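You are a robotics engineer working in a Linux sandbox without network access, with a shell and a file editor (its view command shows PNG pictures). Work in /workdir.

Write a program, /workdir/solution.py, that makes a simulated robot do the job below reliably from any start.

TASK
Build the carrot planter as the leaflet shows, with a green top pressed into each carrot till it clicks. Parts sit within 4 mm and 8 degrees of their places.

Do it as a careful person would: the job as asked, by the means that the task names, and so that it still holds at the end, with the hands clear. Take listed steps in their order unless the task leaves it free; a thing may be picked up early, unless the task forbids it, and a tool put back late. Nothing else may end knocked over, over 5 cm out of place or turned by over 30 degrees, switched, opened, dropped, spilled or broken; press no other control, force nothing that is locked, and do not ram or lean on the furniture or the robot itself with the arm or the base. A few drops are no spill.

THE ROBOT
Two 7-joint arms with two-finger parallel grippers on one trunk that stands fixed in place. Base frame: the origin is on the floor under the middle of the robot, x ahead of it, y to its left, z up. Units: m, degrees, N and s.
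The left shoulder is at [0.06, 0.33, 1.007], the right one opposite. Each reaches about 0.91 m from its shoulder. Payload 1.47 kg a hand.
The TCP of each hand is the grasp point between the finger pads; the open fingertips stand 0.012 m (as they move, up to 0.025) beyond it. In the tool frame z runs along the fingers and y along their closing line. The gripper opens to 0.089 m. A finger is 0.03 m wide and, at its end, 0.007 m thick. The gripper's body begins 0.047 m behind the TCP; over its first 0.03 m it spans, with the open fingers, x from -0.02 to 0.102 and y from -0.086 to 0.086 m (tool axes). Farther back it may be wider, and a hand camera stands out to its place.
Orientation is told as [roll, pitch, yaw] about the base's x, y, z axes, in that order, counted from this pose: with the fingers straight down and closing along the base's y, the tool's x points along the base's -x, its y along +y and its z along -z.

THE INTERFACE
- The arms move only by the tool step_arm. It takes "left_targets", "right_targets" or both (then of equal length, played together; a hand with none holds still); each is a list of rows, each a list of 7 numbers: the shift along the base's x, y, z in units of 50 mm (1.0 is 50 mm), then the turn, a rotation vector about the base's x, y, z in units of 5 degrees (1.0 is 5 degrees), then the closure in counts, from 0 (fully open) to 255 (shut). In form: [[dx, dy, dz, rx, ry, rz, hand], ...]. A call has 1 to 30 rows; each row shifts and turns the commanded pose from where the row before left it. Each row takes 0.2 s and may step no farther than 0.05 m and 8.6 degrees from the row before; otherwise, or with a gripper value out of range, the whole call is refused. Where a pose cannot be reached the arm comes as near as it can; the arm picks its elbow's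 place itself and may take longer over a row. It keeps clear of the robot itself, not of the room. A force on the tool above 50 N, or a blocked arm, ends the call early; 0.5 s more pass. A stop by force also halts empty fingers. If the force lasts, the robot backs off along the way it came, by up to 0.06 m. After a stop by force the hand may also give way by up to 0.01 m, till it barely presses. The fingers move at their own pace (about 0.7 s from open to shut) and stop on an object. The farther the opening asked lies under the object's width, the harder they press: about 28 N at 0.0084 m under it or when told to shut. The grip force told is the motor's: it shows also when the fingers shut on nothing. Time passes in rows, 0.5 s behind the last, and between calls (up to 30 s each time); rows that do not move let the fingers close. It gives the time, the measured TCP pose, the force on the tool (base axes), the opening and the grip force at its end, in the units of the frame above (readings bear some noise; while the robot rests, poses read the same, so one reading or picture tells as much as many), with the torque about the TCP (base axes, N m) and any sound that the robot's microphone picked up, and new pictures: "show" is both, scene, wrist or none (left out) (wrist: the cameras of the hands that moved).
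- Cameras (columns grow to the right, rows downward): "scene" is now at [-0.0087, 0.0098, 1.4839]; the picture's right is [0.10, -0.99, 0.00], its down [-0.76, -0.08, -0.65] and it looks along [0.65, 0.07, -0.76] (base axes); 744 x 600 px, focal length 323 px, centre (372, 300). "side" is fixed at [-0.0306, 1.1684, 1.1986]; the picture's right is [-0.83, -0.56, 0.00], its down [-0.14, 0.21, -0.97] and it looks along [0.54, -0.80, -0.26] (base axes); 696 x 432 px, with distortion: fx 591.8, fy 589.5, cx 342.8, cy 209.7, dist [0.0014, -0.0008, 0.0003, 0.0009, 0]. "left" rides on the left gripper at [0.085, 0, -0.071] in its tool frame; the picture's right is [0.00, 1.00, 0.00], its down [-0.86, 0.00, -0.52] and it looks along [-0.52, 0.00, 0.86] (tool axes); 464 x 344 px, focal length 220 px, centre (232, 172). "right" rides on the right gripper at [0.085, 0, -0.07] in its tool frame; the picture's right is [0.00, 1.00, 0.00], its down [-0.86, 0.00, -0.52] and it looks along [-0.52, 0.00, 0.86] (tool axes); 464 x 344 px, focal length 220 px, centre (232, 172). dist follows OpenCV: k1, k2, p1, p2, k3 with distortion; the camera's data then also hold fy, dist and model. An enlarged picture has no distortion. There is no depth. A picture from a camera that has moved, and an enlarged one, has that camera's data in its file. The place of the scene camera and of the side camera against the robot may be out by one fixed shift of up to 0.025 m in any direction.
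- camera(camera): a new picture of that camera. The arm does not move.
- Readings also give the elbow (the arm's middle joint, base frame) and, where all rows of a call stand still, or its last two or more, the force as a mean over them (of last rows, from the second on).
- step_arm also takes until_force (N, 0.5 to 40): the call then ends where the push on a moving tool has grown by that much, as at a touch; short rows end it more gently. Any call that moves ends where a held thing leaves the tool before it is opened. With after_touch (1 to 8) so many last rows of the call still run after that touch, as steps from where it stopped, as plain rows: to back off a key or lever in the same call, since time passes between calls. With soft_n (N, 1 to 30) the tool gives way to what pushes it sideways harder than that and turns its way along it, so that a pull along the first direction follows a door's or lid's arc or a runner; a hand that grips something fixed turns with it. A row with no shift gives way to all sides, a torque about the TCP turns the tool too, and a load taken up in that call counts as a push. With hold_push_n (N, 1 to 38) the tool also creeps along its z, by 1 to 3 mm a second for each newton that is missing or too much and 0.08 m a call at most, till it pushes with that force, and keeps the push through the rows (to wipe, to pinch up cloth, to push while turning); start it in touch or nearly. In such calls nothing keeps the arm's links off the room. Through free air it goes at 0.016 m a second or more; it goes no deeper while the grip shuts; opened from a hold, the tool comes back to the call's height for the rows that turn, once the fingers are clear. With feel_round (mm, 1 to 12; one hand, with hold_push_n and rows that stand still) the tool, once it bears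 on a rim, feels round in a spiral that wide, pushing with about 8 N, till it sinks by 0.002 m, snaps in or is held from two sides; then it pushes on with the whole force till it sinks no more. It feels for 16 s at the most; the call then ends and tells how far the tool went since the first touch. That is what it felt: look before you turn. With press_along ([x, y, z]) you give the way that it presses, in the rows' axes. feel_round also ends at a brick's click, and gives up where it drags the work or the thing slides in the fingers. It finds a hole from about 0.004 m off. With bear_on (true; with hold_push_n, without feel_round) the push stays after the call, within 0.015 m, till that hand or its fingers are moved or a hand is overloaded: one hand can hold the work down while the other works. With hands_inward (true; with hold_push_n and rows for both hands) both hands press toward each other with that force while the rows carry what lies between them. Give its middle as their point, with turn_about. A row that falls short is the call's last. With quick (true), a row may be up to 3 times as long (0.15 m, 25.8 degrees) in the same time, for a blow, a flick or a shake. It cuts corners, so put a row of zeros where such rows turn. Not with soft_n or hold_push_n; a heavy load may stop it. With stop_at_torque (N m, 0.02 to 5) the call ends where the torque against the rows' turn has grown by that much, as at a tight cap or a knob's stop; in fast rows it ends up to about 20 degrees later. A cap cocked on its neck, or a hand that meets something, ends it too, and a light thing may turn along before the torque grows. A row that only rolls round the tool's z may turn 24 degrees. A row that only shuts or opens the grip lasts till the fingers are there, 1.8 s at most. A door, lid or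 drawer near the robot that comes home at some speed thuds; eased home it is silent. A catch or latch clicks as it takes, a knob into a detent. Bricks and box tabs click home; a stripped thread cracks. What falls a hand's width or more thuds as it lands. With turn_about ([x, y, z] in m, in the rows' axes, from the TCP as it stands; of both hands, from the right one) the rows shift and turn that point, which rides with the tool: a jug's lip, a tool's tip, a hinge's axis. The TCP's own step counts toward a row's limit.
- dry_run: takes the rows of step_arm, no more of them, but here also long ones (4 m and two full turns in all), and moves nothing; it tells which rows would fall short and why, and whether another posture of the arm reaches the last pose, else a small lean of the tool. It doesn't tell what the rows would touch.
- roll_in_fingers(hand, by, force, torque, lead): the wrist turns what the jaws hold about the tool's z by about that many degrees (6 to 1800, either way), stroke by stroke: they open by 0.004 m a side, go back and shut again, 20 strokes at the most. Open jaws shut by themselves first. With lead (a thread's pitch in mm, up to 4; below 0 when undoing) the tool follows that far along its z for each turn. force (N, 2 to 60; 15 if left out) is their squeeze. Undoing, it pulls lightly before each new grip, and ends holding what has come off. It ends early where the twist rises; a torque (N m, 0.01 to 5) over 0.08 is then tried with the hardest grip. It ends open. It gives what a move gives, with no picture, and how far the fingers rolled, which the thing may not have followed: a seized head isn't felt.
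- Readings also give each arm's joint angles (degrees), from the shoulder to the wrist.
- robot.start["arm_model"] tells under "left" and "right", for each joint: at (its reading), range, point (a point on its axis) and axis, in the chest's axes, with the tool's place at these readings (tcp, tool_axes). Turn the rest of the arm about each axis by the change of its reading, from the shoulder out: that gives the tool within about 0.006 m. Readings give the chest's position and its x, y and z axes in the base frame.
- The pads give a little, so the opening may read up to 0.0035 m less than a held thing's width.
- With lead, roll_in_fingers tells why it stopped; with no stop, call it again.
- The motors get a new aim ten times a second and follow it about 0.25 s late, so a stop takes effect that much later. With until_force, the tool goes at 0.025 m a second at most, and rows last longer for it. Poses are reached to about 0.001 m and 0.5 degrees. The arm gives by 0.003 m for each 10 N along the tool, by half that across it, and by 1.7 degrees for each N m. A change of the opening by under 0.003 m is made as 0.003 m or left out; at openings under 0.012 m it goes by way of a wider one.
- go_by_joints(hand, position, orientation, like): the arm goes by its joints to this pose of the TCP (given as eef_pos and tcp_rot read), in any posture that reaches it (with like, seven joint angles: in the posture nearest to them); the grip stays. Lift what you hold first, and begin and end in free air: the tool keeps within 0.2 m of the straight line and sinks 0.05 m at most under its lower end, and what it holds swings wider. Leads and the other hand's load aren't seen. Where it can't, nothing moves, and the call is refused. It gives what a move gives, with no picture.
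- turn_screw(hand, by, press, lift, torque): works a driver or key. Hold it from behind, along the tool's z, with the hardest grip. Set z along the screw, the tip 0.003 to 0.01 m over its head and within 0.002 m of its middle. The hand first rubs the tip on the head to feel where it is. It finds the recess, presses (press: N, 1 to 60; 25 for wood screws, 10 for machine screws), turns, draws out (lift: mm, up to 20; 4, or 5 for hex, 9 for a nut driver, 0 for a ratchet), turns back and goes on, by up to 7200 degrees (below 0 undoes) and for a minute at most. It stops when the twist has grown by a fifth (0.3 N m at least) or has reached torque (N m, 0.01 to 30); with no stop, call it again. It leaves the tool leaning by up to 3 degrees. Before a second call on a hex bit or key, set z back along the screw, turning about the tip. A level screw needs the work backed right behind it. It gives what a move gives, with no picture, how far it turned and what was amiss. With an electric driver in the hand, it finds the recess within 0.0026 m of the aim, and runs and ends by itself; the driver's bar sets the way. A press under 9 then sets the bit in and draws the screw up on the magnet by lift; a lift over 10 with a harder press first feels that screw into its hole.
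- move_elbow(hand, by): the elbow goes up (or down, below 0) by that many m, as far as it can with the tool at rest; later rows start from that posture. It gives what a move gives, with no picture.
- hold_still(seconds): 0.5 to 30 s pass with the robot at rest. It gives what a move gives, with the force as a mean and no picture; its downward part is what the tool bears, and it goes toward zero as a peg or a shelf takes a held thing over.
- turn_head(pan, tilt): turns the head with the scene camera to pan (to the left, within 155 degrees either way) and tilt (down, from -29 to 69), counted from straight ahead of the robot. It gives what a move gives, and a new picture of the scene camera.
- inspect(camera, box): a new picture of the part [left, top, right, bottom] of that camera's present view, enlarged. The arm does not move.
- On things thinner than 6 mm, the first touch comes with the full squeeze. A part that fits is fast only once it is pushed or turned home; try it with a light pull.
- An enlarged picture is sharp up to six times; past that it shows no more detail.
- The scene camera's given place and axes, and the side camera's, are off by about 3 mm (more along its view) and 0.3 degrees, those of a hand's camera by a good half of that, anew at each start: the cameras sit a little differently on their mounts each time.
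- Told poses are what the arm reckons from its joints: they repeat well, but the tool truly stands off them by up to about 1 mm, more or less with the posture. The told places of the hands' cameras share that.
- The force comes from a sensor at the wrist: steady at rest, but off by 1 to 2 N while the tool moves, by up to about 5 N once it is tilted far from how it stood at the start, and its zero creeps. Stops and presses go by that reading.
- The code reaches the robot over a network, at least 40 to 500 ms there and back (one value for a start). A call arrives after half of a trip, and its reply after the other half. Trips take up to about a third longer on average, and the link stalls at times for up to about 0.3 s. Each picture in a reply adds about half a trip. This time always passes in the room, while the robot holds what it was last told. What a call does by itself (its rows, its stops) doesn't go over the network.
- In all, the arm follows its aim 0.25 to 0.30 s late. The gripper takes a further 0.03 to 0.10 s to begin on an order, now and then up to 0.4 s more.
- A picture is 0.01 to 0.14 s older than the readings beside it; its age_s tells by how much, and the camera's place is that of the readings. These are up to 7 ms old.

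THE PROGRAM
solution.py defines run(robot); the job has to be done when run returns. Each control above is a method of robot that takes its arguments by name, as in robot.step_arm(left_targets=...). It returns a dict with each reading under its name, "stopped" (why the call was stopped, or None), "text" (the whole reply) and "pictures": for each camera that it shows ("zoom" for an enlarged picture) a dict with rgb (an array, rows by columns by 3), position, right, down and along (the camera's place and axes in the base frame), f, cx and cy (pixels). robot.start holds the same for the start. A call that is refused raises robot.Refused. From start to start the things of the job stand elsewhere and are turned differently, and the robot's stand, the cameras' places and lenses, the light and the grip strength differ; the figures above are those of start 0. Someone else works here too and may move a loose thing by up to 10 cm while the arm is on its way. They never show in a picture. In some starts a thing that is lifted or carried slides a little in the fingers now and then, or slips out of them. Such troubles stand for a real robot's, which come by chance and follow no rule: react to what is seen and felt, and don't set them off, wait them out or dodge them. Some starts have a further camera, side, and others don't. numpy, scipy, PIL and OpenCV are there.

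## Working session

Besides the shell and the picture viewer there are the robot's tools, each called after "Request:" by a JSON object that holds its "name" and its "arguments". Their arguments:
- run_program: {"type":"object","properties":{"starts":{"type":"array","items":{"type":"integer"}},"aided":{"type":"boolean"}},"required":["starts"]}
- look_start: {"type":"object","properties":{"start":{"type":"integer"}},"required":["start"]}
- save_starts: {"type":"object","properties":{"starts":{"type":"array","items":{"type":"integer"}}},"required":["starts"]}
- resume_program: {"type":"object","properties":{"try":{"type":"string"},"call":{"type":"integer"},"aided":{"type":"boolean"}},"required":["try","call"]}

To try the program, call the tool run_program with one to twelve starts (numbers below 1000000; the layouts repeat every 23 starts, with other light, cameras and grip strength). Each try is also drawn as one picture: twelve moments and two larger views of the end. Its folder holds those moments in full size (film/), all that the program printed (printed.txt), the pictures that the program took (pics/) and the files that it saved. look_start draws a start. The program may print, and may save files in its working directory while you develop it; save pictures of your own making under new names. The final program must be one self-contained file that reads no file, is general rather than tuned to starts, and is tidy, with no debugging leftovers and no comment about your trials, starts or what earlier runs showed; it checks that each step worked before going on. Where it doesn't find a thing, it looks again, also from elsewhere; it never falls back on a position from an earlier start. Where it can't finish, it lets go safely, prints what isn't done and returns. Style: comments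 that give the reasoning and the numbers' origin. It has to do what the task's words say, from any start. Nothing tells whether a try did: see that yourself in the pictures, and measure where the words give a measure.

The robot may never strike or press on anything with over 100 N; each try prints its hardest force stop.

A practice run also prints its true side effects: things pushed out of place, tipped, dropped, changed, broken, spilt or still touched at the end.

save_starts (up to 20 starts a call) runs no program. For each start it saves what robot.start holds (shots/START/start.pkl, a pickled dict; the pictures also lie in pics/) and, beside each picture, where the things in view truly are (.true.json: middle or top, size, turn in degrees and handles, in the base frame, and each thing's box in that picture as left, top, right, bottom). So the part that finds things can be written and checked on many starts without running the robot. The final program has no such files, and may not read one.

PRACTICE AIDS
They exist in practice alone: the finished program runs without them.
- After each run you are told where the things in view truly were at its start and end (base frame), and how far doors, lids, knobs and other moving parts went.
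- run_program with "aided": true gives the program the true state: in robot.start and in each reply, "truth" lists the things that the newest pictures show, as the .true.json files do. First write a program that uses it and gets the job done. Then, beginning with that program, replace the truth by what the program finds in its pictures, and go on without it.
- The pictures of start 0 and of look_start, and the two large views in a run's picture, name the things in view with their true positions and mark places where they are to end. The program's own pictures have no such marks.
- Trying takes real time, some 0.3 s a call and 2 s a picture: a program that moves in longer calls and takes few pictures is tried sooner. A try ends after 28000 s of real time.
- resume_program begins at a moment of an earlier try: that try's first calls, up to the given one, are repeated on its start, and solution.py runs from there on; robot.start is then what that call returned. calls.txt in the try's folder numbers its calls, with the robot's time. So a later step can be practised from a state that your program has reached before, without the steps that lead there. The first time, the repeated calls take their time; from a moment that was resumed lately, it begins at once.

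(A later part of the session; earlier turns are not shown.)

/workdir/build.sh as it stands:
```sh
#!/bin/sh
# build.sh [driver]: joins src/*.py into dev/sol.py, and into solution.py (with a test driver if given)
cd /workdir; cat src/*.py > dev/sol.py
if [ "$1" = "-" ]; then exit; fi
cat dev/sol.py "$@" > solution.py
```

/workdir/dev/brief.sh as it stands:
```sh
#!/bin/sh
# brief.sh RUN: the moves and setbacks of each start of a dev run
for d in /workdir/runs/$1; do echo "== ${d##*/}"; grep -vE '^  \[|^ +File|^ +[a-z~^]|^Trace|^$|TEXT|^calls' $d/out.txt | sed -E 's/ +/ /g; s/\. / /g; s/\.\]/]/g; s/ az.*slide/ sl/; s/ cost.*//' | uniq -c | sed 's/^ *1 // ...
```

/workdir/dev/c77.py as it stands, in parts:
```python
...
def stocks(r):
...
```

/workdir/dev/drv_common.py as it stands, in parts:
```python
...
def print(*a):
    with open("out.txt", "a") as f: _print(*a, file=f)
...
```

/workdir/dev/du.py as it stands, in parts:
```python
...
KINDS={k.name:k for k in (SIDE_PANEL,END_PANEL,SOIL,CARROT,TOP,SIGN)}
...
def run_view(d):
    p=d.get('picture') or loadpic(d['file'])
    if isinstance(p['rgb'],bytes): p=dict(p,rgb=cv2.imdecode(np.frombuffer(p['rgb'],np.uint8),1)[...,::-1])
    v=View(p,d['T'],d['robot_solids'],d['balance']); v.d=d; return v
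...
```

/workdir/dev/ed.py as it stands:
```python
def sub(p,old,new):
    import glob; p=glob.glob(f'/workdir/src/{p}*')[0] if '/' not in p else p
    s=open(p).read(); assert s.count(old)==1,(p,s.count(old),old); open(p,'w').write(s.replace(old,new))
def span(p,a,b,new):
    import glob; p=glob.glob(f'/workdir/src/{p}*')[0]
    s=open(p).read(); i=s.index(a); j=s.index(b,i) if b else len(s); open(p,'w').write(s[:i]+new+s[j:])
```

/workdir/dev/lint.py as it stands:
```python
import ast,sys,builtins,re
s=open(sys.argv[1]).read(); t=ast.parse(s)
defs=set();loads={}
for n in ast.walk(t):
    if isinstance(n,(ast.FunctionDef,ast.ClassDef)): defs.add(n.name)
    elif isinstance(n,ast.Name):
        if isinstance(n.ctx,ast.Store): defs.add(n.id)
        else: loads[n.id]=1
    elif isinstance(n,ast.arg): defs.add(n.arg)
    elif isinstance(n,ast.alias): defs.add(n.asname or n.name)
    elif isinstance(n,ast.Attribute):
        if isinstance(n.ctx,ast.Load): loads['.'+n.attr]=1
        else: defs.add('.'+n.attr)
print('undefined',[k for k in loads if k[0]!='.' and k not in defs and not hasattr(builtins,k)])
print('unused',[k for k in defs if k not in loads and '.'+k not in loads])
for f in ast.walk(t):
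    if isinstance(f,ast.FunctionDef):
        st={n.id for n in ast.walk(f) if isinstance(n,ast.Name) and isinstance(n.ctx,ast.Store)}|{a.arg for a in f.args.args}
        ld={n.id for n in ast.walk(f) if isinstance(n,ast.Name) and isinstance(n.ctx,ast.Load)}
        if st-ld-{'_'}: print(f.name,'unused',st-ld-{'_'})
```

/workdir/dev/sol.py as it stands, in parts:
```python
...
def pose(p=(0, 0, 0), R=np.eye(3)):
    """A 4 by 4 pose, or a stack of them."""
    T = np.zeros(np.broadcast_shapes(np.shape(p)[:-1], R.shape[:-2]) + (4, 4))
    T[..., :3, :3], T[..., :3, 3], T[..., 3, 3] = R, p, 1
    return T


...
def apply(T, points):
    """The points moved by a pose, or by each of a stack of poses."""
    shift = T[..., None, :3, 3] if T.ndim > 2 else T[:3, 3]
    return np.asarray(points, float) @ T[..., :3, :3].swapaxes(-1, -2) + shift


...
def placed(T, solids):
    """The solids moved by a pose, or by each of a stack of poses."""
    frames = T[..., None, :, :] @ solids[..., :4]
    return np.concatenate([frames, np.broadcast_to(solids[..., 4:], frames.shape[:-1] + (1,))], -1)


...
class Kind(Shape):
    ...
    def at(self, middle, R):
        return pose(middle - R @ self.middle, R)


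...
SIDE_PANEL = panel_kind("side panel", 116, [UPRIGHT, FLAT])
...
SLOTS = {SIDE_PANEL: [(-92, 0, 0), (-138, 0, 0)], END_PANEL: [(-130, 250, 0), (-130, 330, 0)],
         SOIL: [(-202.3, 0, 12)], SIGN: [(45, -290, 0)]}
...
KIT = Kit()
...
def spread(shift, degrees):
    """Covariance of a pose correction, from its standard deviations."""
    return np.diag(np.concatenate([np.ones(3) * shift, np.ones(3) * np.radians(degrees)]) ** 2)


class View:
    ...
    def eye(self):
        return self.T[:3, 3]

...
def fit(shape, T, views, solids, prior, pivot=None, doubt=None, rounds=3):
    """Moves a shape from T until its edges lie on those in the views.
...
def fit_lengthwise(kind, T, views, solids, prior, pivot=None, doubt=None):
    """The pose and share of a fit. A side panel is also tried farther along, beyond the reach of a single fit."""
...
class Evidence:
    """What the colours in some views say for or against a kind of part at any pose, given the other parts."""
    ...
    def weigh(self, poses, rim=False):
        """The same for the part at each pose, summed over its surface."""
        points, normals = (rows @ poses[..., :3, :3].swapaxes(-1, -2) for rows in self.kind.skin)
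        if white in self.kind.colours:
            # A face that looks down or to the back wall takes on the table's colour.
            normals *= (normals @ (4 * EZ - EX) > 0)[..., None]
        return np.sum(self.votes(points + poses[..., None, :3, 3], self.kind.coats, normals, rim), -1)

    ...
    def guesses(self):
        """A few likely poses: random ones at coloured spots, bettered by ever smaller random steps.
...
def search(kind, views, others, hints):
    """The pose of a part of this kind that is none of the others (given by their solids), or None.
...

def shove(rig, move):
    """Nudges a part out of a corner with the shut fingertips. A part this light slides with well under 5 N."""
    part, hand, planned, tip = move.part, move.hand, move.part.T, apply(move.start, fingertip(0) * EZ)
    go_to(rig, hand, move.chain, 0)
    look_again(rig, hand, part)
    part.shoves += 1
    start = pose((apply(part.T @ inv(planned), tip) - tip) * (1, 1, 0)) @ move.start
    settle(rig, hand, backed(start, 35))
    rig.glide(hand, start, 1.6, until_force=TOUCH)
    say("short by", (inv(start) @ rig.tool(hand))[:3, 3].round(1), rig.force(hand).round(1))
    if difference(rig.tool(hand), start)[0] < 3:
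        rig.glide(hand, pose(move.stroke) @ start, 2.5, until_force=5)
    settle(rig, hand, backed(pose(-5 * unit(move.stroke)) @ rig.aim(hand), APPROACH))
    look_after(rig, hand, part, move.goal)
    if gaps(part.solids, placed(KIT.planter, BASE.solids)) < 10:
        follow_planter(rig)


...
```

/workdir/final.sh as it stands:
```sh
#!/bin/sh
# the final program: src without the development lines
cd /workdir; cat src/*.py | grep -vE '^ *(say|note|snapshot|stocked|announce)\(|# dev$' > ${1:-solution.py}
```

Request:
{"name": "run_program", "arguments": {"starts": [15,17,20,22,0,1,2,3], "aided": true}}

```text
start 15: the program ran to its end; ended at 465 s after 221 calls; force stops 0; side effects: none; picture: runs/056_start15/film.png
truly, at the start (base frame, m): long side panel middle [0.527, 0.053, 0.775], turned -94.0 degrees; short end panel middle [0.505, 0.305, 0.775], turned -94.0 degrees; long side panel middle [0.481, 0.056, 0.775], turned -94.0 degrees; short end panel middle [0.51, 0.384, 0.775], turned -94.0 degrees; soil board middle [0.418, 0.06, 0.764], turned -94.0 degrees; wooden carrot middle [0.726, 0.202, 0.752], turned 172.0 degrees; wooden carrot middle [0.514, 0.241, 0.76], turned 56.0 degrees; wooden carrot middle [0.775, 0.39, 0.752], turned -161.0 degrees; wooden carrot middle [0.57, 0.396, 0.76], turned 165.0 degrees; wooden carrot middle [0.396, 0.274, 0.76], turned 99.0 degrees; garden sign middle [0.646, -0.245, 0.811], turned -94.0 degrees; carrot top middle [0.697, -0.246, 0.748], turned -4.0 degrees; carrot top middle [0.595, -0.33, 0.754], turned -157.0 degrees; carrot top middle [0.453, -0.205, 0.754], turned 162.0 degrees; carrot top middle [0.594, -0.278, 0.754], turned 31.0 degrees; carrot top middle [0.601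, -0.227, 0.754], turned -24.0 degrees
truly, at the end (base frame, m): long side panel middle [0.594, 0.068, 0.791], turned 86.0 degrees; short end panel middle [0.505, 0.305, 0.775], turned -94.0 degrees; long side panel middle [0.646, 0.065, 0.791], turned -94.0 degrees; short end panel middle [0.51, 0.384, 0.775], turned -94.0 degrees; soil board middle [0.418, 0.06, 0.764], turned -94.0 degrees; wooden carrot middle [0.726, 0.202, 0.752], turned 172.0 degrees; wooden carrot middle [0.514, 0.241, 0.76], turned 56.0 degrees; wooden carrot middle [0.775, 0.39, 0.752], turned -161.0 degrees; wooden carrot middle [0.57, 0.396, 0.76], turned 165.0 degrees; wooden carrot middle [0.396, 0.274, 0.76], turned 99.0 degrees; garden sign middle [0.646, -0.245, 0.811], turned -94.0 degrees; carrot top middle [0.697, -0.246, 0.748], turned -4.0 degrees; carrot top middle [0.595, -0.33, 0.754], turned -157.0 degrees; carrot top middle [0.453, -0.205, 0.754], turned 162.0 degrees; carrot top middle [0.594, -0.278, 0.754], turned 31.0 degrees; carrot top middle [0.601, -0.227, 0.754], turned -24.0 degrees

start 17: the program ran to its end; ended at 2383 s after 656 calls; force stops 0; side effects: none; picture: runs/056_start17/film.png
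truly, at the start (base frame, m): long side panel middle [0.598, -0.003, 0.775], turned -93.0 degrees; short end panel middle [0.575, 0.249, 0.775], turned -93.0 degrees; long side panel middle [0.552, 0.0, 0.775], turned -93.0 degrees; short end panel middle [0.58, 0.329, 0.775], turned -93.0 degrees; soil board middle [0.488, 0.004, 0.764], turned -93.0 degrees; wooden carrot middle [0.627, 0.378, 0.76], turned 173.0 degrees; wooden carrot middle [0.491, 0.221, 0.76], turned 115.0 degrees; wooden carrot middle [0.727, 0.393, 0.76], turned 90.0 degrees; wooden carrot middle [0.846, 0.33, 0.752], turned 173.0 degrees; wooden carrot middle [0.494, 0.277, 0.76], turned 144.0 degrees; garden sign middle [0.718, -0.301, 0.811], turned -93.0 degrees; carrot top middle [0.668, -0.272, 0.754], turned 33.0 degrees; carrot top middle [0.517, -0.284, 0.754], turned 168.0 degrees; carrot top middle [0.656, -0.379, 0.754], turned 8.0 degrees; carrot top middle [0.782, -0.291, 0.749], turned -75.0 degrees; carrot top middle [0.701, -0.38, 0.754], turned 84.0 degrees
truly, at the end (base frame, m): long side panel middle [0.664, -0.038, 0.767], turned 6.0 degrees; short end panel middle [0.575, 0.249, 0.775], turned -93.0 degrees; long side panel middle [0.589, -0.107, 0.761], turned -66.0 degrees; short end panel middle [0.58, 0.329, 0.775], turned -93.0 degrees; soil board middle [0.488, 0.004, 0.764], turned -93.0 degrees; wooden carrot middle [0.627, 0.378, 0.76], turned 173.0 degrees; wooden carrot middle [0.491, 0.221, 0.76], turned 115.0 degrees; wooden carrot middle [0.727, 0.393, 0.76], turned 90.0 degrees; wooden carrot middle [0.846, 0.33, 0.752], turned 173.0 degrees; wooden carrot middle [0.494, 0.277, 0.76], turned 144.0 degrees; garden sign middle [0.718, -0.301,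 0.811], turned -93.0 degrees; carrot top middle [0.668, -0.272, 0.754], turned 33.0 degrees; carrot top middle [0.517, -0.284, 0.754], turned 168.0 degrees; carrot top middle [0.656, -0.379, 0.754], turned 8.0 degrees; carrot top middle [0.782, -0.291, 0.749], turned -75.0 degrees; carrot top middle [0.701, -0.38, 0.754], turned 84.0 degrees

start 20: the program ran to its end; ended at 522 s after 227 calls; force stops 0; side effects: none; picture: runs/056_start20/film.png
truly, at the start (base frame, m): long side panel middle [0.469, -0.064, 0.775], turned -94.0 degrees; short end panel middle [0.449, 0.188, 0.775], turned -94.0 degrees; long side panel middle [0.423, -0.06, 0.775], turned -94.0 degrees; short end panel middle [0.454, 0.268, 0.775], turned -94.0 degrees; soil board middle [0.359, -0.056, 0.764], turned -94.0 degrees; wooden carrot middle [0.495, 0.145, 0.76], turned -154.0 degrees; wooden carrot middle [0.707, 0.253, 0.752], turned -13.0 degrees; wooden carrot middle [0.42, 0.373, 0.755], turned 129.0 degrees; wooden carrot middle [0.615, 0.377, 0.752], turned 64.0 degrees; wooden carrot middle [0.434, 0.32, 0.76], turned 85.0 degrees; garden sign middle [0.585, -0.363, 0.811], turned -94.0 degrees; carrot top middle [0.537, -0.363, 0.754], turned 128.0 degrees; carrot top middle [0.393, -0.39, 0.754], turned -9.0 degrees; carrot top middle [0.654, -0.393, 0.746], turned -173.0 degrees; carrot top middle [0.616, -0.441, 0.752], turned 85.0 degrees; carrot top middle [0.427, -0.397, 0.78], turned -94.0 degrees
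truly, at the end (base frame, m): long side panel middle [0.536, -0.048, 0.791], turned -94.0 degrees; short end panel middle [0.449, 0.188, 0.775], turned -94.0 degrees; long side panel middle [0.588, -0.052, 0.791], turned -94.0 degrees; short end panel middle [0.454, 0.268, 0.775], turned -94.0 degrees; soil board middle [0.359, -0.056, 0.764], turned -94.0 degrees; wooden carrot middle [0.495, 0.145, 0.76], turned -154.0 degrees; wooden carrot middle [0.707, 0.253, 0.752], turned -13.0 degrees; wooden carrot middle [0.42, 0.373, 0.755], turned 129.0 degrees; wooden carrot middle [0.615, 0.377, 0.752], turned 64.0 degrees; wooden carrot middle [0.434, 0.32, 0.76], turned 85.0 degrees; garden sign middle [0.585, -0.363, 0.811], turned -94.0 degrees; carrot top middle [0.537, -0.363, 0.754], turned 128.0 degrees; carrot top middle [0.393, -0.39, 0.754], turned -9.0 degrees; carrot top middle [0.654, -0.393, 0.746], turned -173.0 degrees; carrot top middle [0.616, -0.441, 0.752], turned 85.0 degrees; carrot top middle [0.427, -0.397, 0.78], turned -94.0 degrees

start 22: the program ran to its end; ended at 391 s after 221 calls; force stops 0; side effects: none; picture: runs/056_start22/film.png
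truly, at the start (base frame, m): long side panel middle [0.627, -0.07, 0.775], turned -93.0 degrees; short end panel middle [0.604, 0.182, 0.775], turned -93.0 degrees; long side panel middle [0.582, -0.067, 0.775], turned -93.0 degrees; short end panel middle [0.609, 0.262, 0.775], turned -93.0 degrees; soil board middle [0.518, -0.064, 0.764], turned -93.0 degrees; wooden carrot middle [0.51, 0.186, 0.76], turned 41.0 degrees; wooden carrot middle [0.586, 0.125, 0.76], turned -83.0 degrees; wooden carrot middle [0.534, 0.292, 0.76], turned 91.0 degrees; wooden carrot middle [0.668, 0.142, 0.76], turned -121.0 degrees; wooden carrot middle [0.633, 0.318, 0.76], turned -91.0 degrees; garden sign middle [0.748, -0.367, 0.811], turned -93.0 degrees; carrot top middle [0.706, -0.445, 0.754], turned -97.0 degrees; carrot top middle [0.547, -0.37, 0.754], turned 144.0 degrees; carrot top middle [0.808, -0.396, 0.748], turned 103.0 degrees; carrot top middle [0.816, -0.338, 0.749], turned -88.0 degrees; carrot top middle [0.7, -0.381, 0.754], turned -179.0 degrees
truly, at the end (base frame, m): long side panel middle [0.747, -0.057, 0.791], turned -93.0 degrees; short end panel middle [0.604, 0.182, 0.775], turned -93.0 degrees; long side panel middle [0.695, -0.054, 0.791], turned 87.0 degrees; short end panel middle [0.609, 0.262, 0.775], turned -93.0 degrees; soil board middle [0.518, -0.064, 0.764], turned -93.0 degrees; wooden carrot middle [0.51, 0.186, 0.76], turned 41.0 degrees; wooden carrot middle [0.586, 0.125, 0.76], turned -83.0 degrees; wooden carrot middle [0.534, 0.292, 0.76], turned 91.0 degrees; wooden carrot middle [0.668, 0.142, 0.76], turned -121.0 degrees; wooden carrot middle [0.633, 0.318, 0.76], turned -91.0 degrees; garden sign middle [0.748,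 -0.367, 0.811], turned -93.0 degrees; carrot top middle [0.706, -0.445, 0.754], turned -97.0 degrees; carrot top middle [0.547, -0.37, 0.754], turned 144.0 degrees; carrot top middle [0.808, -0.396, 0.748], turned 103.0 degrees; carrot top middle [0.816, -0.338, 0.749], turned -88.0 degrees; carrot top middle [0.7, -0.381, 0.754], turned -179.0 degrees

start 0: the program ran to its end; ended at 447 s after 270 calls; force stops 0; side effects: none; picture: runs/056_start0/film.png
truly, at the start (base frame, m): long side panel middle [0.595, 0.117, 0.775], turned -90.0 degrees; short end panel middle [0.557, 0.367, 0.775], turned -90.0 degrees; long side panel middle [0.549, 0.117, 0.775], turned -90.0 degrees; short end panel middle [0.557, 0.447, 0.775], turned -90.0 degrees; soil board middle [0.485, 0.117, 0.764], turned -90.0 degrees; wooden carrot middle [0.702, 0.521, 0.76], turned -88.0 degrees; wooden carrot middle [0.844, 0.441, 0.752], turned -107.0 degrees; wooden carrot middle [0.476, 0.391, 0.76], turned 122.0 degrees; wooden carrot middle [0.477, 0.339, 0.76], turned 127.0 degrees; wooden carrot middle [0.587, 0.283, 0.76], turned 45.0 degrees; garden sign middle [0.731, -0.173, 0.811], turned -90.0 degrees; carrot top middle [0.767, -0.125, 0.753], turned 151.0 degrees; carrot top middle [0.687, -0.188, 0.754], turned -114.0 degrees; carrot top middle [0.758, -0.241, 0.754], turned -156.0 degrees; carrot top middle [0.537, -0.127, 0.754], turned -34.0 degrees; carrot top middle [0.535, -0.257, 0.754], turned -139.0 degrees
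truly, at the end (base frame, m): long side panel middle [0.661, 0.137, 0.791], turned 90.0 degrees; short end panel middle [0.557, 0.367, 0.775], turned -90.0 degrees; long side panel middle [0.713, 0.137, 0.791], turned 90.0 degrees; short end panel middle [0.557, 0.447, 0.775], turned -90.0 degrees; soil board middle [0.485, 0.117, 0.764], turned -90.0 degrees; wooden carrot middle [0.702, 0.521, 0.76], turned -88.0 degrees; wooden carrot middle [0.844, 0.441, 0.752], turned -107.0 degrees; wooden carrot middle [0.476, 0.391, 0.76], turned 122.0 degrees; wooden carrot middle [0.477, 0.339, 0.76], turned 127.0 degrees; wooden carrot middle [0.587, 0.283, 0.76], turned 45.0 degrees; garden sign middle [0.731, -0.173, 0.811], turned -90.0 degrees; carrot top middle [0.767, -0.125, 0.753], turned 151.0 degrees; carrot top middle [0.687, -0.188, 0.754], turned -114.0 degrees; carrot top middle [0.758, -0.241, 0.754], turned -156.0 degrees; carrot top middle [0.537, -0.127, 0.754], turned -34.0 degrees; carrot top middle [0.535, -0.257, 0.754], turned -139.0 degrees

start 1: the program ran to its end; ended at 445 s after 226 calls; force stops 0; side effects: none; picture: runs/056_start1/film.png
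truly, at the start (base frame, m): long side panel middle [0.593, -0.004, 0.775], turned -89.0 degrees; short end panel middle [0.55, 0.245, 0.775], turned -89.0 degrees; long side panel middle [0.547, -0.005, 0.775], turned -89.0 degrees; short end panel middle [0.549, 0.325, 0.775], turned -89.0 degrees; soil board middle [0.483, -0.006, 0.764], turned -89.0 degrees; wooden carrot middle [0.866, 0.388, 0.752], turned -27.0 degrees; wooden carrot middle [0.496, 0.389, 0.76], turned 127.0 degrees; wooden carrot middle [0.585, 0.362, 0.76], turned -2.0 degrees; wooden carrot middle [0.497, 0.183, 0.76], turned -73.0 degrees; wooden carrot middle [0.8, 0.213, 0.752], turned -21.0 degrees; garden sign middle [0.736, -0.291, 0.811], turned -89.0 degrees; carrot top middle [0.684, -0.349, 0.754], turned 25.0 degrees; carrot top middle [0.782, -0.261, 0.75], turned -36.0 degrees; carrot top middle [0.79, -0.32, 0.75], turned -86.0 degrees; carrot top middle [0.702, -0.303, 0.754], turned -27.0 degrees; carrot top middle [0.54, -0.311, 0.754], turned -177.0 degrees
truly, at the end (base frame, m): long side panel middle [0.659, 0.017, 0.791], turned -89.0 degrees; short end panel middle [0.55, 0.245, 0.775], turned -89.0 degrees; long side panel middle [0.711, 0.018, 0.791], turned -89.0 degrees; short end panel middle [0.549, 0.325, 0.775], turned -89.0 degrees; soil board middle [0.483, -0.006, 0.764], turned -89.0 degrees; wooden carrot middle [0.866, 0.388, 0.752], turned -27.0 degrees; wooden carrot middle [0.496, 0.389, 0.76], turned 127.0 degrees; wooden carrot middle [0.585, 0.362, 0.76], turned -2.0 degrees; wooden carrot middle [0.497, 0.183, 0.76], turned -73.0 degrees; wooden carrot middle [0.8, 0.213, 0.752], turned -21.0 degrees; garden sign middle [0.736, -0.291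, 0.811], turned -89.0 degrees; carrot top middle [0.684, -0.349, 0.754], turned 25.0 degrees; carrot top middle [0.782, -0.261, 0.75], turned -36.0 degrees; carrot top middle [0.79, -0.32, 0.75], turned -86.0 degrees; carrot top middle [0.702, -0.303, 0.754], turned -27.0 degrees; carrot top middle [0.54, -0.311, 0.754], turned -177.0 degrees

start 2: the program ran to its end; ended at 631 s after 313 calls; force stops 0; side effects: none; picture: runs/056_start2/film.png
truly, at the start (base frame, m): long side panel middle [0.624, 0.126, 0.775], turned -87.0 degrees; short end panel middle [0.572, 0.374, 0.775], turned -87.0 degrees; long side panel middle [0.578, 0.124, 0.775], turned -87.0 degrees; short end panel middle [0.568, 0.454, 0.775], turned -87.0 degrees; soil board middle [0.514, 0.12, 0.764], turned -87.0 degrees; wooden carrot middle [0.464, 0.29, 0.76], turned 48.0 degrees; wooden carrot middle [0.469, 0.416, 0.76], turned -85.0 degrees; wooden carrot middle [0.483, 0.476, 0.76], turned -122.0 degrees; wooden carrot middle [0.61, 0.376, 0.76], turned 165.0 degrees; wooden carrot middle [0.603, 0.65, 0.752], turned 80.0 degrees; garden sign middle [0.776, -0.156, 0.811], turned -87.0 degrees; carrot top middle [0.828, -0.144, 0.75], turned -119.0 degrees; carrot top middle [0.589, -0.203, 0.754], turned -14.0 degrees; carrot top middle [0.857, -0.215, 0.746], turned 123.0 degrees; carrot top middle [0.725, -0.217, 0.754], turned 166.0 degrees; carrot top middle [0.581, -0.136, 0.754], turned -20.0 degrees
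truly, at the end (base frame, m): long side panel middle [0.689, 0.15, 0.791], turned 93.0 degrees; short end panel middle [0.572, 0.374, 0.775], turned -87.0 degrees; long side panel middle [0.74, 0.152, 0.791], turned -87.0 degrees; short end panel middle [0.568, 0.454, 0.775], turned -87.0 degrees; soil board middle [0.514, 0.12, 0.764], turned -87.0 degrees; wooden carrot middle [0.464, 0.29, 0.76], turned 48.0 degrees; wooden carrot middle [0.469, 0.416, 0.76], turned -85.0 degrees; wooden carrot middle [0.483, 0.476, 0.76], turned -122.0 degrees; wooden carrot middle [0.61, 0.376, 0.76], turned 165.0 degrees; wooden carrot middle [0.603, 0.65, 0.752], turned 80.0 degrees; garden sign middle [0.776, -0.156, 0.811], turned -87.0 degrees; carrot top middle [0.828, -0.144, 0.75], turned -119.0 degrees; carrot top middle [0.589, -0.203, 0.754], turned -14.0 degrees; carrot top middle [0.857, -0.215, 0.746], turned 123.0 degrees; carrot top middle [0.725, -0.217, 0.754], turned 166.0 degrees; carrot top middle [0.581, -0.136, 0.754], turned -20.0 degrees

start 3: the program ran to its end; ended at 467 s after 248 calls; force stops 0; side effects: none; picture: runs/056_start3/film.png
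truly, at the start (base frame, m): long side panel middle [0.514, 0.038, 0.775], turned -96.0 degrees; short end panel middle [0.501, 0.291, 0.775], turned -96.0 degrees; long side panel middle [0.468, 0.043, 0.775], turned -96.0 degrees; short end panel middle [0.509, 0.37, 0.775], turned -96.0 degrees; soil board middle [0.404, 0.049, 0.764], turned -96.0 degrees; wooden carrot middle [0.537, 0.229, 0.76], turned 6.0 degrees; wooden carrot middle [0.438, 0.412, 0.76], turned -151.0 degrees; wooden carrot middle [0.47, 0.352, 0.76], turned -28.0 degrees; wooden carrot middle [0.57, 0.273, 0.798], turned -85.0 degrees; wooden carrot middle [0.684, 0.545, 0.752], turned -67.0 degrees; garden sign middle [0.621, -0.264, 0.811], turned -96.0 degrees; carrot top middle [0.427, -0.232, 0.754], turned 161.0 degrees; carrot top middle [0.562, -0.327, 0.754], turned 151.0 degrees; carrot top middle [0.652, -0.345, 0.752], turned -33.0 degrees; carrot top middle [0.577, -0.258, 0.754], turned -40.0 degrees; carrot top middle [0.675, -0.225, 0.749], turned 168.0 degrees
truly, at the end (base frame, m): long side panel middle [0.633, 0.046, 0.791], turned -96.0 degrees; short end panel middle [0.501, 0.291, 0.775], turned -96.0 degrees; long side panel middle [0.581, 0.051, 0.791], turned 84.0 degrees; short end panel middle [0.509, 0.37, 0.775], turned -96.0 degrees; soil board middle [0.404, 0.049, 0.764], turned -96.0 degrees; wooden carrot middle [0.537, 0.229, 0.76], turned 6.0 degrees; wooden carrot middle [0.438, 0.412, 0.76], turned -151.0 degrees; wooden carrot middle [0.47, 0.352, 0.76], turned -28.0 degrees; wooden carrot middle [0.57, 0.273, 0.798], turned -85.0 degrees; wooden carrot middle [0.684, 0.545, 0.752], turned -67.0 degrees; garden sign middle [0.621, -0.264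, 0.811], turned -96.0 degrees; carrot top middle [0.427, -0.232, 0.754], turned 161.0 degrees; carrot top middle [0.562, -0.327, 0.754], turned 151.0 degrees; carrot top middle [0.652, -0.345, 0.752], turned -33.0 degrees; carrot top middle [0.577, -0.258, 0.754], turned -40.0 degrees; carrot top middle [0.675, -0.225, 0.749], turned 168.0 degrees
```

```bash
cd /workdir; dev/brief.sh '056_*' | grep -v "let go\|all in" | sed 's/side panel/sp/; s/ sl 0//' | awk '/^==/{n=0} !(/SHOVE/ && ++n>8)' | paste -sd'|' | sed 's/==/\n==/g'; grep -h "planter" runs/056_*/out.txt | awk '{print $6,$7,$8,$9}' | sort | tail -5
```

```text
== 056_start0|35 sp [-92 -0 28] l w6 d13.0 o0 tilt 1>0|LET GO sp [-58 -6 129]|78 sp [-138 -0 28] l w6 d13.0 o0 tilt 1>0|LET GO sp [-29 7 158]|122 sp [-31 11 77] l w6 d13.0 o0 tilt 4>20|189 sp [-57 -7 28] l w6 d13.0 o0 tilt 1>0|LET GO sp [-29 13 143]|237 sp [-5 8 54] l w6 d13.0 o-0 tilt 81>30|
== 056_start1|34 sp [-92 -0 27] l w6 d13.0 o-0 tilt 10>10|LET GO sp [-37 -4 164]|78 sp [-138 -0 27] l w6 d13.0 o-0 tilt 10>10|109 sp [-58 -3 20] r w54 d2.0 o0 tilt 2>90 sl 52|LET GO sp [-63 -3 72]|152 sp [-65 -2 19] r w54 d2.0 o0 tilt 2>90 sl 52|LET GO sp [-27 -3 210]|196 sp [-33 23 52] l w54 d6.0 o-0 tilt 12>90 sl 52|
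== 056_start15|33 sp [-92 -0 28] l w6 d13.0 o0 tilt 1>0|LET GO sp [-87 1 85]|74 sp [-138 -0 28] l w6 d13.0 o0 tilt 2>0|LET GO sp [-132 0 85]|111 sp [-87 1 37] l w6 d13.0 o0 tilt 0>0|LET GO sp [-42 1 143]|150 sp [-132 0 38] l w6 d13.0 o0 tilt 10>10|182 sp [-55 1 20] l w6 d13.0 o0 tilt 0>0|
== 056_start17|34 sp [-92 -0 28] r w6 d13.0 o0 tilt 20>20|LET GO sp [-39 15 141]|74 sp [-138 0 29] r w6 d13.0 o0 tilt 20>20|LET GO sp [-123 7 93]|119 SHOVE sp [-43 57 20] by [ 14 -50 0] t0 turn 8 c16 197.7|132 SHOVE sp [-27 21 19] by [-42 -88 0] t0 turn 27 c21 254.6|148 SHOVE sp [-26 16 18] by [ -51 -107 0] t6 turn 37 c22 316.5|162 SHOVE sp [-28 14 19] by [-16 -64 0] t9 turn 16 c21 377.3|177 SHOVE sp [-30 12 22] by [-31 -88 0] t7 turn 22 c19 436.5|190 SHOVE sp [-29 7 19] by [ 28 -76 0] t0 turn 11 c20 493.9|202 SHOVE sp [-27 4 20] by [-29 -72 0] t1 turn 21 c18 550.1|214 SHOVE sp [-27 2 19] by [-35 -67 0] t2 turn 13 c19 605.5|Setback: the sp is not where it was|RuntimeError: limit|
== 056_start2|35 sp [-92 -0 28] l w6 d13.0 o0 tilt 1>0|REFUSED 45 the sp has left the fingers|Setback: the sp has left the fingers|73 sp [-138 0 29] l w6 d13.0 o0 tilt 1>0|LET GO sp [ -3 7 157]|115 sp [-35 -0 43] l w6 d13.0 o-0 tilt 34>30 sl 32|LET GO sp [-32 2 112]|155 SHOVE sp [ 6 10 41] by [-42 -8 0] t15 turn 9 c14 295.4|167 SHOVE sp [ 0 10 40] by [-30 -29 0] t28 turn 4 c15 350.1|179 sp [-16 6 41] l w6 d13.0 o0 tilt 47>40|210 sp [-73 6 18] l w54 d2.0 o0 tilt 2>90 sl 52|Setback: the jaws haven't closed well on the sp|258 ASIDE sp [-87 8 14] l w54 d2.0 o12 tilt 40>40 sl 2|279 sp [-120 481 -4] l w54 d2.0 o-7 tilt 4>90 sl 52|
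== 056_start20|34 sp [-92 -0 27] r w6 d13.0 o0 tilt 0>0|LET GO sp [-69 11 131]|74 sp [-137 -0 27] r w6 d13.0 o0 tilt 2>0|105 sp [-69 10 27] l w6 d13.0 o0 tilt 1>0|LET GO sp [-69 8 89]|148 sp [-70 8 27] l w6 d13.0 o0 tilt 0>0|LET GO sp [-36 16 154]|195 sp [-74 -0 17] l w54 d2.0 o0 tilt 2>90 sl 52|
== 056_start22|35 sp [-91 -0 27] r w6 d13.0 o0 tilt 20>20|65 sp [-136 -0 28] r w6 d13.0 o-0 tilt 11>10|LET GO sp [-136 -0 78]|107 sp [-142 1 27] r w6 d13.0 o-0 tilt 32>30|LET GO sp [-102 18 113]|150 sp [-125 20 15] r w54 d2.0 o0 tilt 3>90 sl 52|LET GO sp [-49 -27 175]|192 sp [-10 3 60] r w54 d6.0 o0 tilt 15>90 sl 52|
== 056_start3|34 sp [-92 -0 27] l w6 d13.0 o0 tilt 1>0|66 sp [-138 -0 28] l w6 d13.0 o0 tilt 2>0|LET GO sp [-138 0 78]|108 sp [-138 0 28] l w6 d13.0 o0 tilt 2>0|LET GO sp [-32 18 147]|Setback: no sp is seen that can be taken|176 sp [-32 18 109] l w6 d13.0 o0 tilt 0>0|LET GO sp [-32 18 159]|214 sp [-33 18 109] l w6 d13.0 o0 tilt 10>10
[2.71 0.95] 0.92 
[3.16 0.32] 0.96 
[3.54 0.68] 0.96 
[3.68 0.7 ] 0.93
[4.19 0.35] 0.86 
```

```bash
cd /workdir && grep -E "SHOVE|planter|stock|Setback" runs/056_start17/out.txt | sed 's/side panel/sp/; s/  */ /g' | cut -c1-75 | paste - - | head -36; cat > dev/vsel.py <<'E'
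import sys,pickle,cv2,numpy as np
LOG,V=pickle.load(open(f'/workdir/runs/{sys.argv[1]}/log.pkl','rb'))
w=int(sys.argv[2]); sel=[min(V,key=lambda v:abs(v['n']-int(n))) for n in sys.argv[3:]]
ims=[cv2.putText(cv2.resize(cv2.imdecode(np.frombuffer(v['picture']['rgb'],np.uint8),1),(w,w*3//4),interpolation=cv2.INTER_AREA),f"{v['n']} {v['camera']}",(4,16),0,0.5,(0,0,255),2) for v in sel]
c=min(3,len(ims)); ims+=[0*ims[0]]*(-len(ims)%c)
cv2.imwrite('/tmp/m.png',np.vstack([np.hstack(ims[i:i+c]) for i in range(0,len(ims),c)]))
E
python dev/vsel.py 056_start17 440 73 118 132 214 400 655
```

```text
 [9] planter (0, 0, 0) [0.03 0.02] 0.97	 [34] stock sp [-138. 0. 27.] [-136. -0. 28.]
Setback: let go	 [48] planter (0, 0, 0) [0.04 0.02] 0.86
 [74] stock sp [-136. -0. 28.] [-138. 0. 29.]	Setback: let go
 [87] planter (0, 0, 0) [0.04 0.01] 0.96	 [119] stock sp False False
119 SHOVE sp [-43. 57. 20.] by [ 14. -50. 0.] t0 turn 8 c16 197.7	 [132] planter (0, 0, 0) [0.05 0.01] 0.96
132 SHOVE sp [-27. 21. 19.] by [-42. -88. 0.] t0 turn 27 c21 254.6	 [148] planter (0, 0, 0) [1.19 0.06] 0.96
148 SHOVE sp [-26. 16. 18.] by [ -51. -107. 0.] t6 turn 37 c22 316.5	 [162] planter (0, 0, 0) [2.11 0.17] 0.96
162 SHOVE sp [-28. 14. 19.] by [-16. -64. 0.] t9 turn 16 c21 377.3	 [177] planter (0, 0, 0) [1.43 0.11] 0.96
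177 SHOVE sp [-30. 12. 22.] by [-31. -88. 0.] t7 turn 22 c19 436.5	 [190] planter (0, 0, 0) [3.16 0.32] 0.96
190 SHOVE sp [-29. 7. 19.] by [ 28. -76. 0.] t0 turn 11 c20 493.9	 [202] planter (0, 0, 0) [3.54 0.68] 0.96
202 SHOVE sp [-27. 4. 20.] by [-29. -72. 0.] t1 turn 21 c18 550.1	 [214] planter (0, 0, 0) [1.63 0.17] 0.95
214 SHOVE sp [-27. 2. 19.] by [-35. -67. 0.] t2 turn 13 c19 605.5	 [229] planter (0, 0, 0) [0.14 0.01] 0.94
229 SHOVE sp [-24. 2. 15.] by [-24. -97. 0.] t1 turn 26 c24 665.9	 [242] planter (0, 0, 0) [1.28 0.11] 0.95
242 SHOVE sp [-28. 0. 19.] by [ -61. -125. 0.] t0 turn 33 c19 719.2	 [258] planter (0, 0, 0) [2.47 0.14] 0.96
258 SHOVE sp [-30. -2. 19.] by [ -4. -43. 0.] t3 turn 10 c19 781.5	 [271] planter (0, 0, 0) [1.05 0.07] 0.92
271 SHOVE sp [-47. -12. 24.] by [ 5. -52. 0.] t0 turn 16 c17 833.1	281 SHOVE sp [-154. 7. 19.] by [ 39. -55. 0.] t1 turn 18 c18 881.4
291 SHOVE sp [-146. -12. 13.] by [74. 44. 0.] t6 turn 18 c21 928.2	 [305] planter (0, 0, 0) [0.04 0. ] 0.96
305 SHOVE sp [-29. -5. 18.] by [ 17. -66. 0.] t1 turn 10 c20 990.8	 [322] planter (0, 0, 0) [3.68 0.7 ] 0.93
322 SHOVE sp [-24. -10. 18.] by [ -19. -130. 0.] t26 turn 27 c20 1050.7	333 SHOVE sp [-167. 15. 49.] by [-29. -16. 0.] t2 turn 6 c18 1096.6
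Setback: the sp is not where it was	 [342] planter (0, 0, 0) [4.19 0.35] 0.86
371 SHOVE sp [-137. 10. 14.] by [ 17. -107. 0.] t0 turn 22 c19 1179.4	381 SHOVE sp [-117. -88. 11.] by [ 60. -18. 0.] t5 turn 17 c16 1230.5
 [394] planter (0, 0, 0) [0.07 0.01] 0.95	394 SHOVE sp [-102. -86. 13.] by [ 10. -29. 0.] t19 turn 1 c17 1285.4
 [408] planter (0, 0, 0) [0.06 0. ] 0.95	408 SHOVE sp [ -99. -102. 13.] by [39. -2. 0.] t3 turn 5 c17 1340.1
 [420] planter (0, 0, 0) [2.71 0.95] 0.92	420 SHOVE sp [-28. -14. 19.] by [ -2. -44. 0.] t9 turn 9 c20 1391.1
 [432] planter (0, 0, 0) [0.43 0.05] 0.93	432 SHOVE sp [-24. -14. 19.] by [ -1. -36. 0.] t10 turn 9 c20 1441.2
 [444] planter (0, 0, 0) [0.43 0.05] 0.94	444 SHOVE sp [-24. -14. 19.] by [ 5. -37. 0.] t1 turn 8 c20 1493.8
 [457] planter (0, 0, 0) [0.45 0.05] 0.92	457 SHOVE sp [-25. -13. 19.] by [-18. -41. 0.] t2 turn 7 c20 1544.7
 [470] planter (0, 0, 0) [11.37 1.57] 0.91	470 SHOVE sp [-25. -28. 21.] by [ -17. -129. 0.] t4 turn 46 c18 1598.8
 [484] planter (0, 0, 0) [0.17 0.02] 0.92	484 SHOVE sp [-28. -30. 19.] by [-19. -10. 0.] t3 turn 3 c18 1654.5
 [496] planter (0, 0, 0) [0.18 0.01] 0.92	496 SHOVE sp [-31. -31. 19.] by [11. 22. 0.] t7 turn 2 c19 1704.9
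 [509] planter (0, 0, 0) [0.16 0.02] 0.92	509 SHOVE sp [-26. -19. 21.] by [ 5. -71. 0.] t4 turn 20 c19 1756.7
 [523] planter (0, 0, 0) [0.17 0.02] 0.91	523 SHOVE sp [-26. -19. 20.] by [ 8. -59. 0.] t7 turn 18 c19 1818.7
 [537] planter (0, 0, 0) [0.17 0.02] 0.92	537 SHOVE sp [ -0. -34. 20.] by [-13. -34. 0.] t8 turn 11 c16 1877.6
 [549] planter (0, 0, 0) [0.18 0.02] 0.93	549 SHOVE sp [ -0. -43. 20.] by [ 14. -56. 0.] t2 turn 16 c22 1929.0
 [562] planter (0, 0, 0) [0.16 0.02] 0.93	562 SHOVE sp [ 3. -62. 19.] by [ -8. -57. 0.] t11 turn 13 c18 1985.5
 [574] planter (0, 0, 0) [0.18 0.03] 0.93	574 SHOVE sp [ 7. -82. 19.] by [ 12. -32. 0.] t1 turn 17 c21 2041.9
```

View /tmp/m.png

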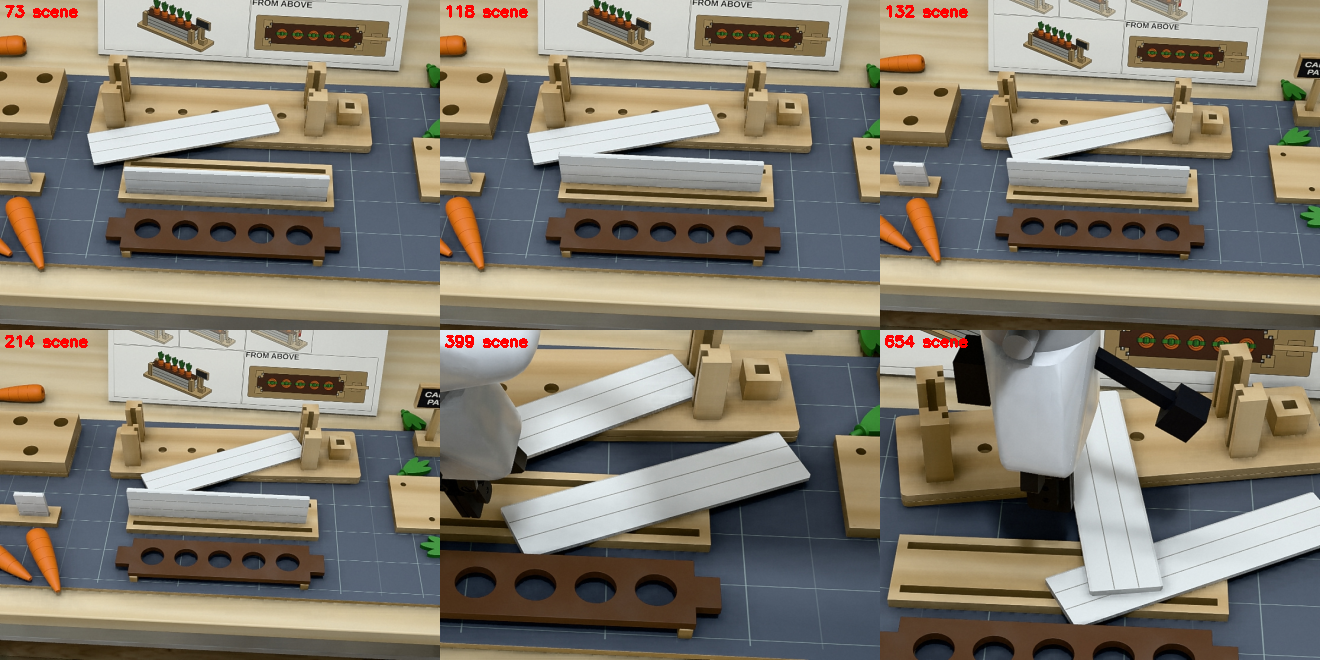

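```bash
cd /workdir/dev && cat > c85.py <<'E'
from du import *
from c77 import stocks
kind=SIDE_PANEL
for r,k in (('056_start17',2),('056_start3',2)):
    ds,th=list(stocks(r))[k]
    parts=[(KINDS[k],T) for k,T in ds[-1]['parts'] if T is not None]
    views=[run_view(d) for d in ds]
    cs=[c for k,c in th if k is kind and all(np.linalg.norm(c-apply(T,kk.middle))>10 for kk,T in parts)]; print(r,ds[-1]['n'],np.round(cs))
    others=[placed(T,k.solids) for k,T in parts]
    solids=np.concatenate([KIT.solids,*others]); ev=Evidence(kind,views,others); prior=spread((6,6,3),10)
    for P in [kind.at(cs[0],np.eye(3))]+[pose(s) for s in SLOTS[kind]]+list(ev.guesses()):
        T,_,s0=fit(kind,P,views,solids,prior,doubt=spread(2,120/kind.radius)); T,s=fit_lengthwise(kind,T,views,solids,prior,doubt=spread(kind.radius/30,1))
        t,m=ev.weigh(T)
        print(apply(P,kind.middle).round(),P[:3,2].round(1),apply(T,kind.middle).round(),T[:3,2].round(2),f's{s0:.2f} {s:.2f} {t:.0f}/{m:.0f}',flush=True)
E
python c85.py
```

```text
056_start17 119 [[-123.    8.   37.]]
[-123.    8.   37.] [0. 0. 1.] [-124.    7.   38.] [-0.01 -0.    1.  ] s0.81 0.81 66/72
[-92.   0.  27.] [0. 0. 1.] [-89. -40.  35.] [-0.22 -0.01  0.98] s0.42 0.51 -30/77
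[-138.    0.   27.] [0. 0. 1.] [-138.    4.   30.] [-0.05 -0.01  1.  ] s0.49 0.51 15/59
[-122.    7.   37.] [0.1 0.  1. ] [-124.    7.   38.] [-0.01 -0.    1.  ] s0.81 0.80 66/72
[-120.   24.   36.] [ 0.3 -0.   1. ] [-128.    7.   37.] [0.18 0.01 0.98] s0.38 0.64 51/86
[-112.    3.   33.] [ 0.6 -0.   0.8] [-107.   11.   34.] [0.19 0.03 0.98] s0.42 0.42 25/102
[-116.  -16.   32.] [ 0.1 -0.   1. ] [-124.    7.   38.] [-0.01 -0.    1.  ] s0.40 0.81 66/72
[-124.   39.   41.] [ 0.1 -0.1  1. ] [-124.    7.   38.] [-0.01 -0.    1.  ] s0.43 0.81 66/72
[-118.   -0.   21.] [ 0.7 -0.   0.7] [-118.    7.   20.] [ 0.88 -0.    0.48] s0.33 0.37 18/170
056_start3 148 [[-32.  18. 109.]]
[-32.  18. 109.] [0. 0. 1.] [-32.  18. 109.] [-0. -0.  1.] s0.92 0.92 42/91
[-92.   0.  27.] [0. 0. 1.] [-84. -32.  32.] [-0.02 -0.    1.  ] s0.36 0.52 -66/78
[-138.    0.   27.] [0. 0. 1.] [-141.   -8.   36.] [0.28 0.02 0.96] s0.40 0.45 -79/89
[-23.  15.  97.] [0.3 0.2 0.9] [-22.  27. 105.] [0.38 0.19 0.9 ] s0.33 0.39 9/163
[-14.  28.  93.] [-1.  -0.2 -0.1] [-3.  2. 78.] [-1.   -0.    0.04] s0.33 0.43 -16/221
[-11.  43.  82.] [0.6 0.  0.8] [-5. 38. 75.] [0.99 0.01 0.17] s0.28 0.34 -3/228
[-12.  35.  92.] [-0.9 -0.1 -0.5] [-8. 36. 82.] [-0.83 -0.05 -0.55] s0.28 0.29 -11/233
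[-8. 36. 84.] [ 1. -0.  0.] [-4. 39. 79.] [ 1.   -0.02 -0.04] s0.36 0.36 -14/215
[-3. 13. 75.] [-1.  -0.1 -0.1] [-5. 18. 78.] [-1.   -0.02 -0.09] s0.34 0.40 -7/229
```

```bash
cd /workdir/dev && cat > c86.py <<'E'
from du import *
from c77 import stocks
kind=SIDE_PANEL
r,k=sys.argv[1],int(sys.argv[2])
ds,th=list(stocks(r))[k]
parts=[(KINDS[k],T) for k,T in ds[-1]['parts'] if T is not None]
views=[run_view(d) for d in ds]
others=[placed(T,k.solids) for k,T in parts]
for i in range(6):
    t=time.time(); T=search(kind,views,others,[]); print(r,T is not None and apply(T,kind.middle).round(),round(time.time()-t),flush=True)
E
python c86.py 056_start17 2 & python c86.py 056_start3 2; wait
```

```text
056_start3 [-32.  18. 109.] 11
056_start17 [-124.    7.   38.] 22
056_start3 [-32.  18. 109.] 15
056_start17 [-128.    7.   37.] 7
056_start17 [-124.    7.   38.] 22
056_start3 False 38
056_start17 [-124.    7.   38.] 14
056_start17 [-128.    7.   37.] 18
056_start3 False 33
056_start17 [-124.    7.   38.] 17
056_start3 False 29
056_start3 [-32.  18. 109.] 10
```

```bash
cd /workdir/dev && cat > e92.py <<'E'
from ed import *
sub('70','''                shove(rig, move)
''','''                shove(rig, move)
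                # Pushes also shift the neighbours, so everything is looked at afresh now and then.
                unsure = move.part.shoves % 5 == 0
''')
sub('70','''"""Nudges a part out of a corner with the shut fingertips. A part this light slides with well under 5 N."""''',
'''"""Nudges a part out of a corner with the shut fingertips. It takes about 1 N, and the base about 5 N."""''')
sub('70','start, 2.5, until_force=5)','start, 2.5, until_force=3.5)')
E
python e92.py; cd ..; ./final.sh /tmp/f.py; python dev/lint.py /tmp/f.py; awk 'length>120' /tmp/f.py; ./build.sh -; cat dev/c37.py; ls runs | grep -E "^0(33|37)" | tr '\n' ' '
```

```text
undefined ['setback', 'refusal']
unused ['run', '_']
white unused {'g'}
shade unused {'g'}
# regression: first stock-taking of recorded runs
from c33 import *
for r in sys.argv[1:]:
    L,S=surveys(r); ds=S[0]; V=[run_view(d) for d in ds]; t=time.time()
    parts=[Part(kind, pose(SLOTS[kind][i]) if kind in SLOTS else None) for kind, places in PLACES.items() for i in range(len(places))]
    out=[]
    for p in sorted(parts,key=lambda p:p.T is None):
        p.T=search(p.kind,V,[q.solids for q in parts if q is not p and q.T is not None],[] if p.T is None else [p.T]); P=truths(L,ds,p.kind)
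        out.append(p.kind.name[:2]+(' NONE' if p.T is None else f"{np.linalg.norm(P-p.middle,axis=1).min():.1f}"))
    print(r,*out,f"{time.time()-t:.0f}s",flush=True)
033_start69 033_start72 033_start73 033_start75 033_start76 033_start77 033_start78 033_start79 033_start80 033_start81 033_start93 033_start94 037_start13 037_start22 037_start36 037_start37 037_start38 037_start39 037_start40 037_start41 037_start42 037_start43 037_start44 037_start45 
```

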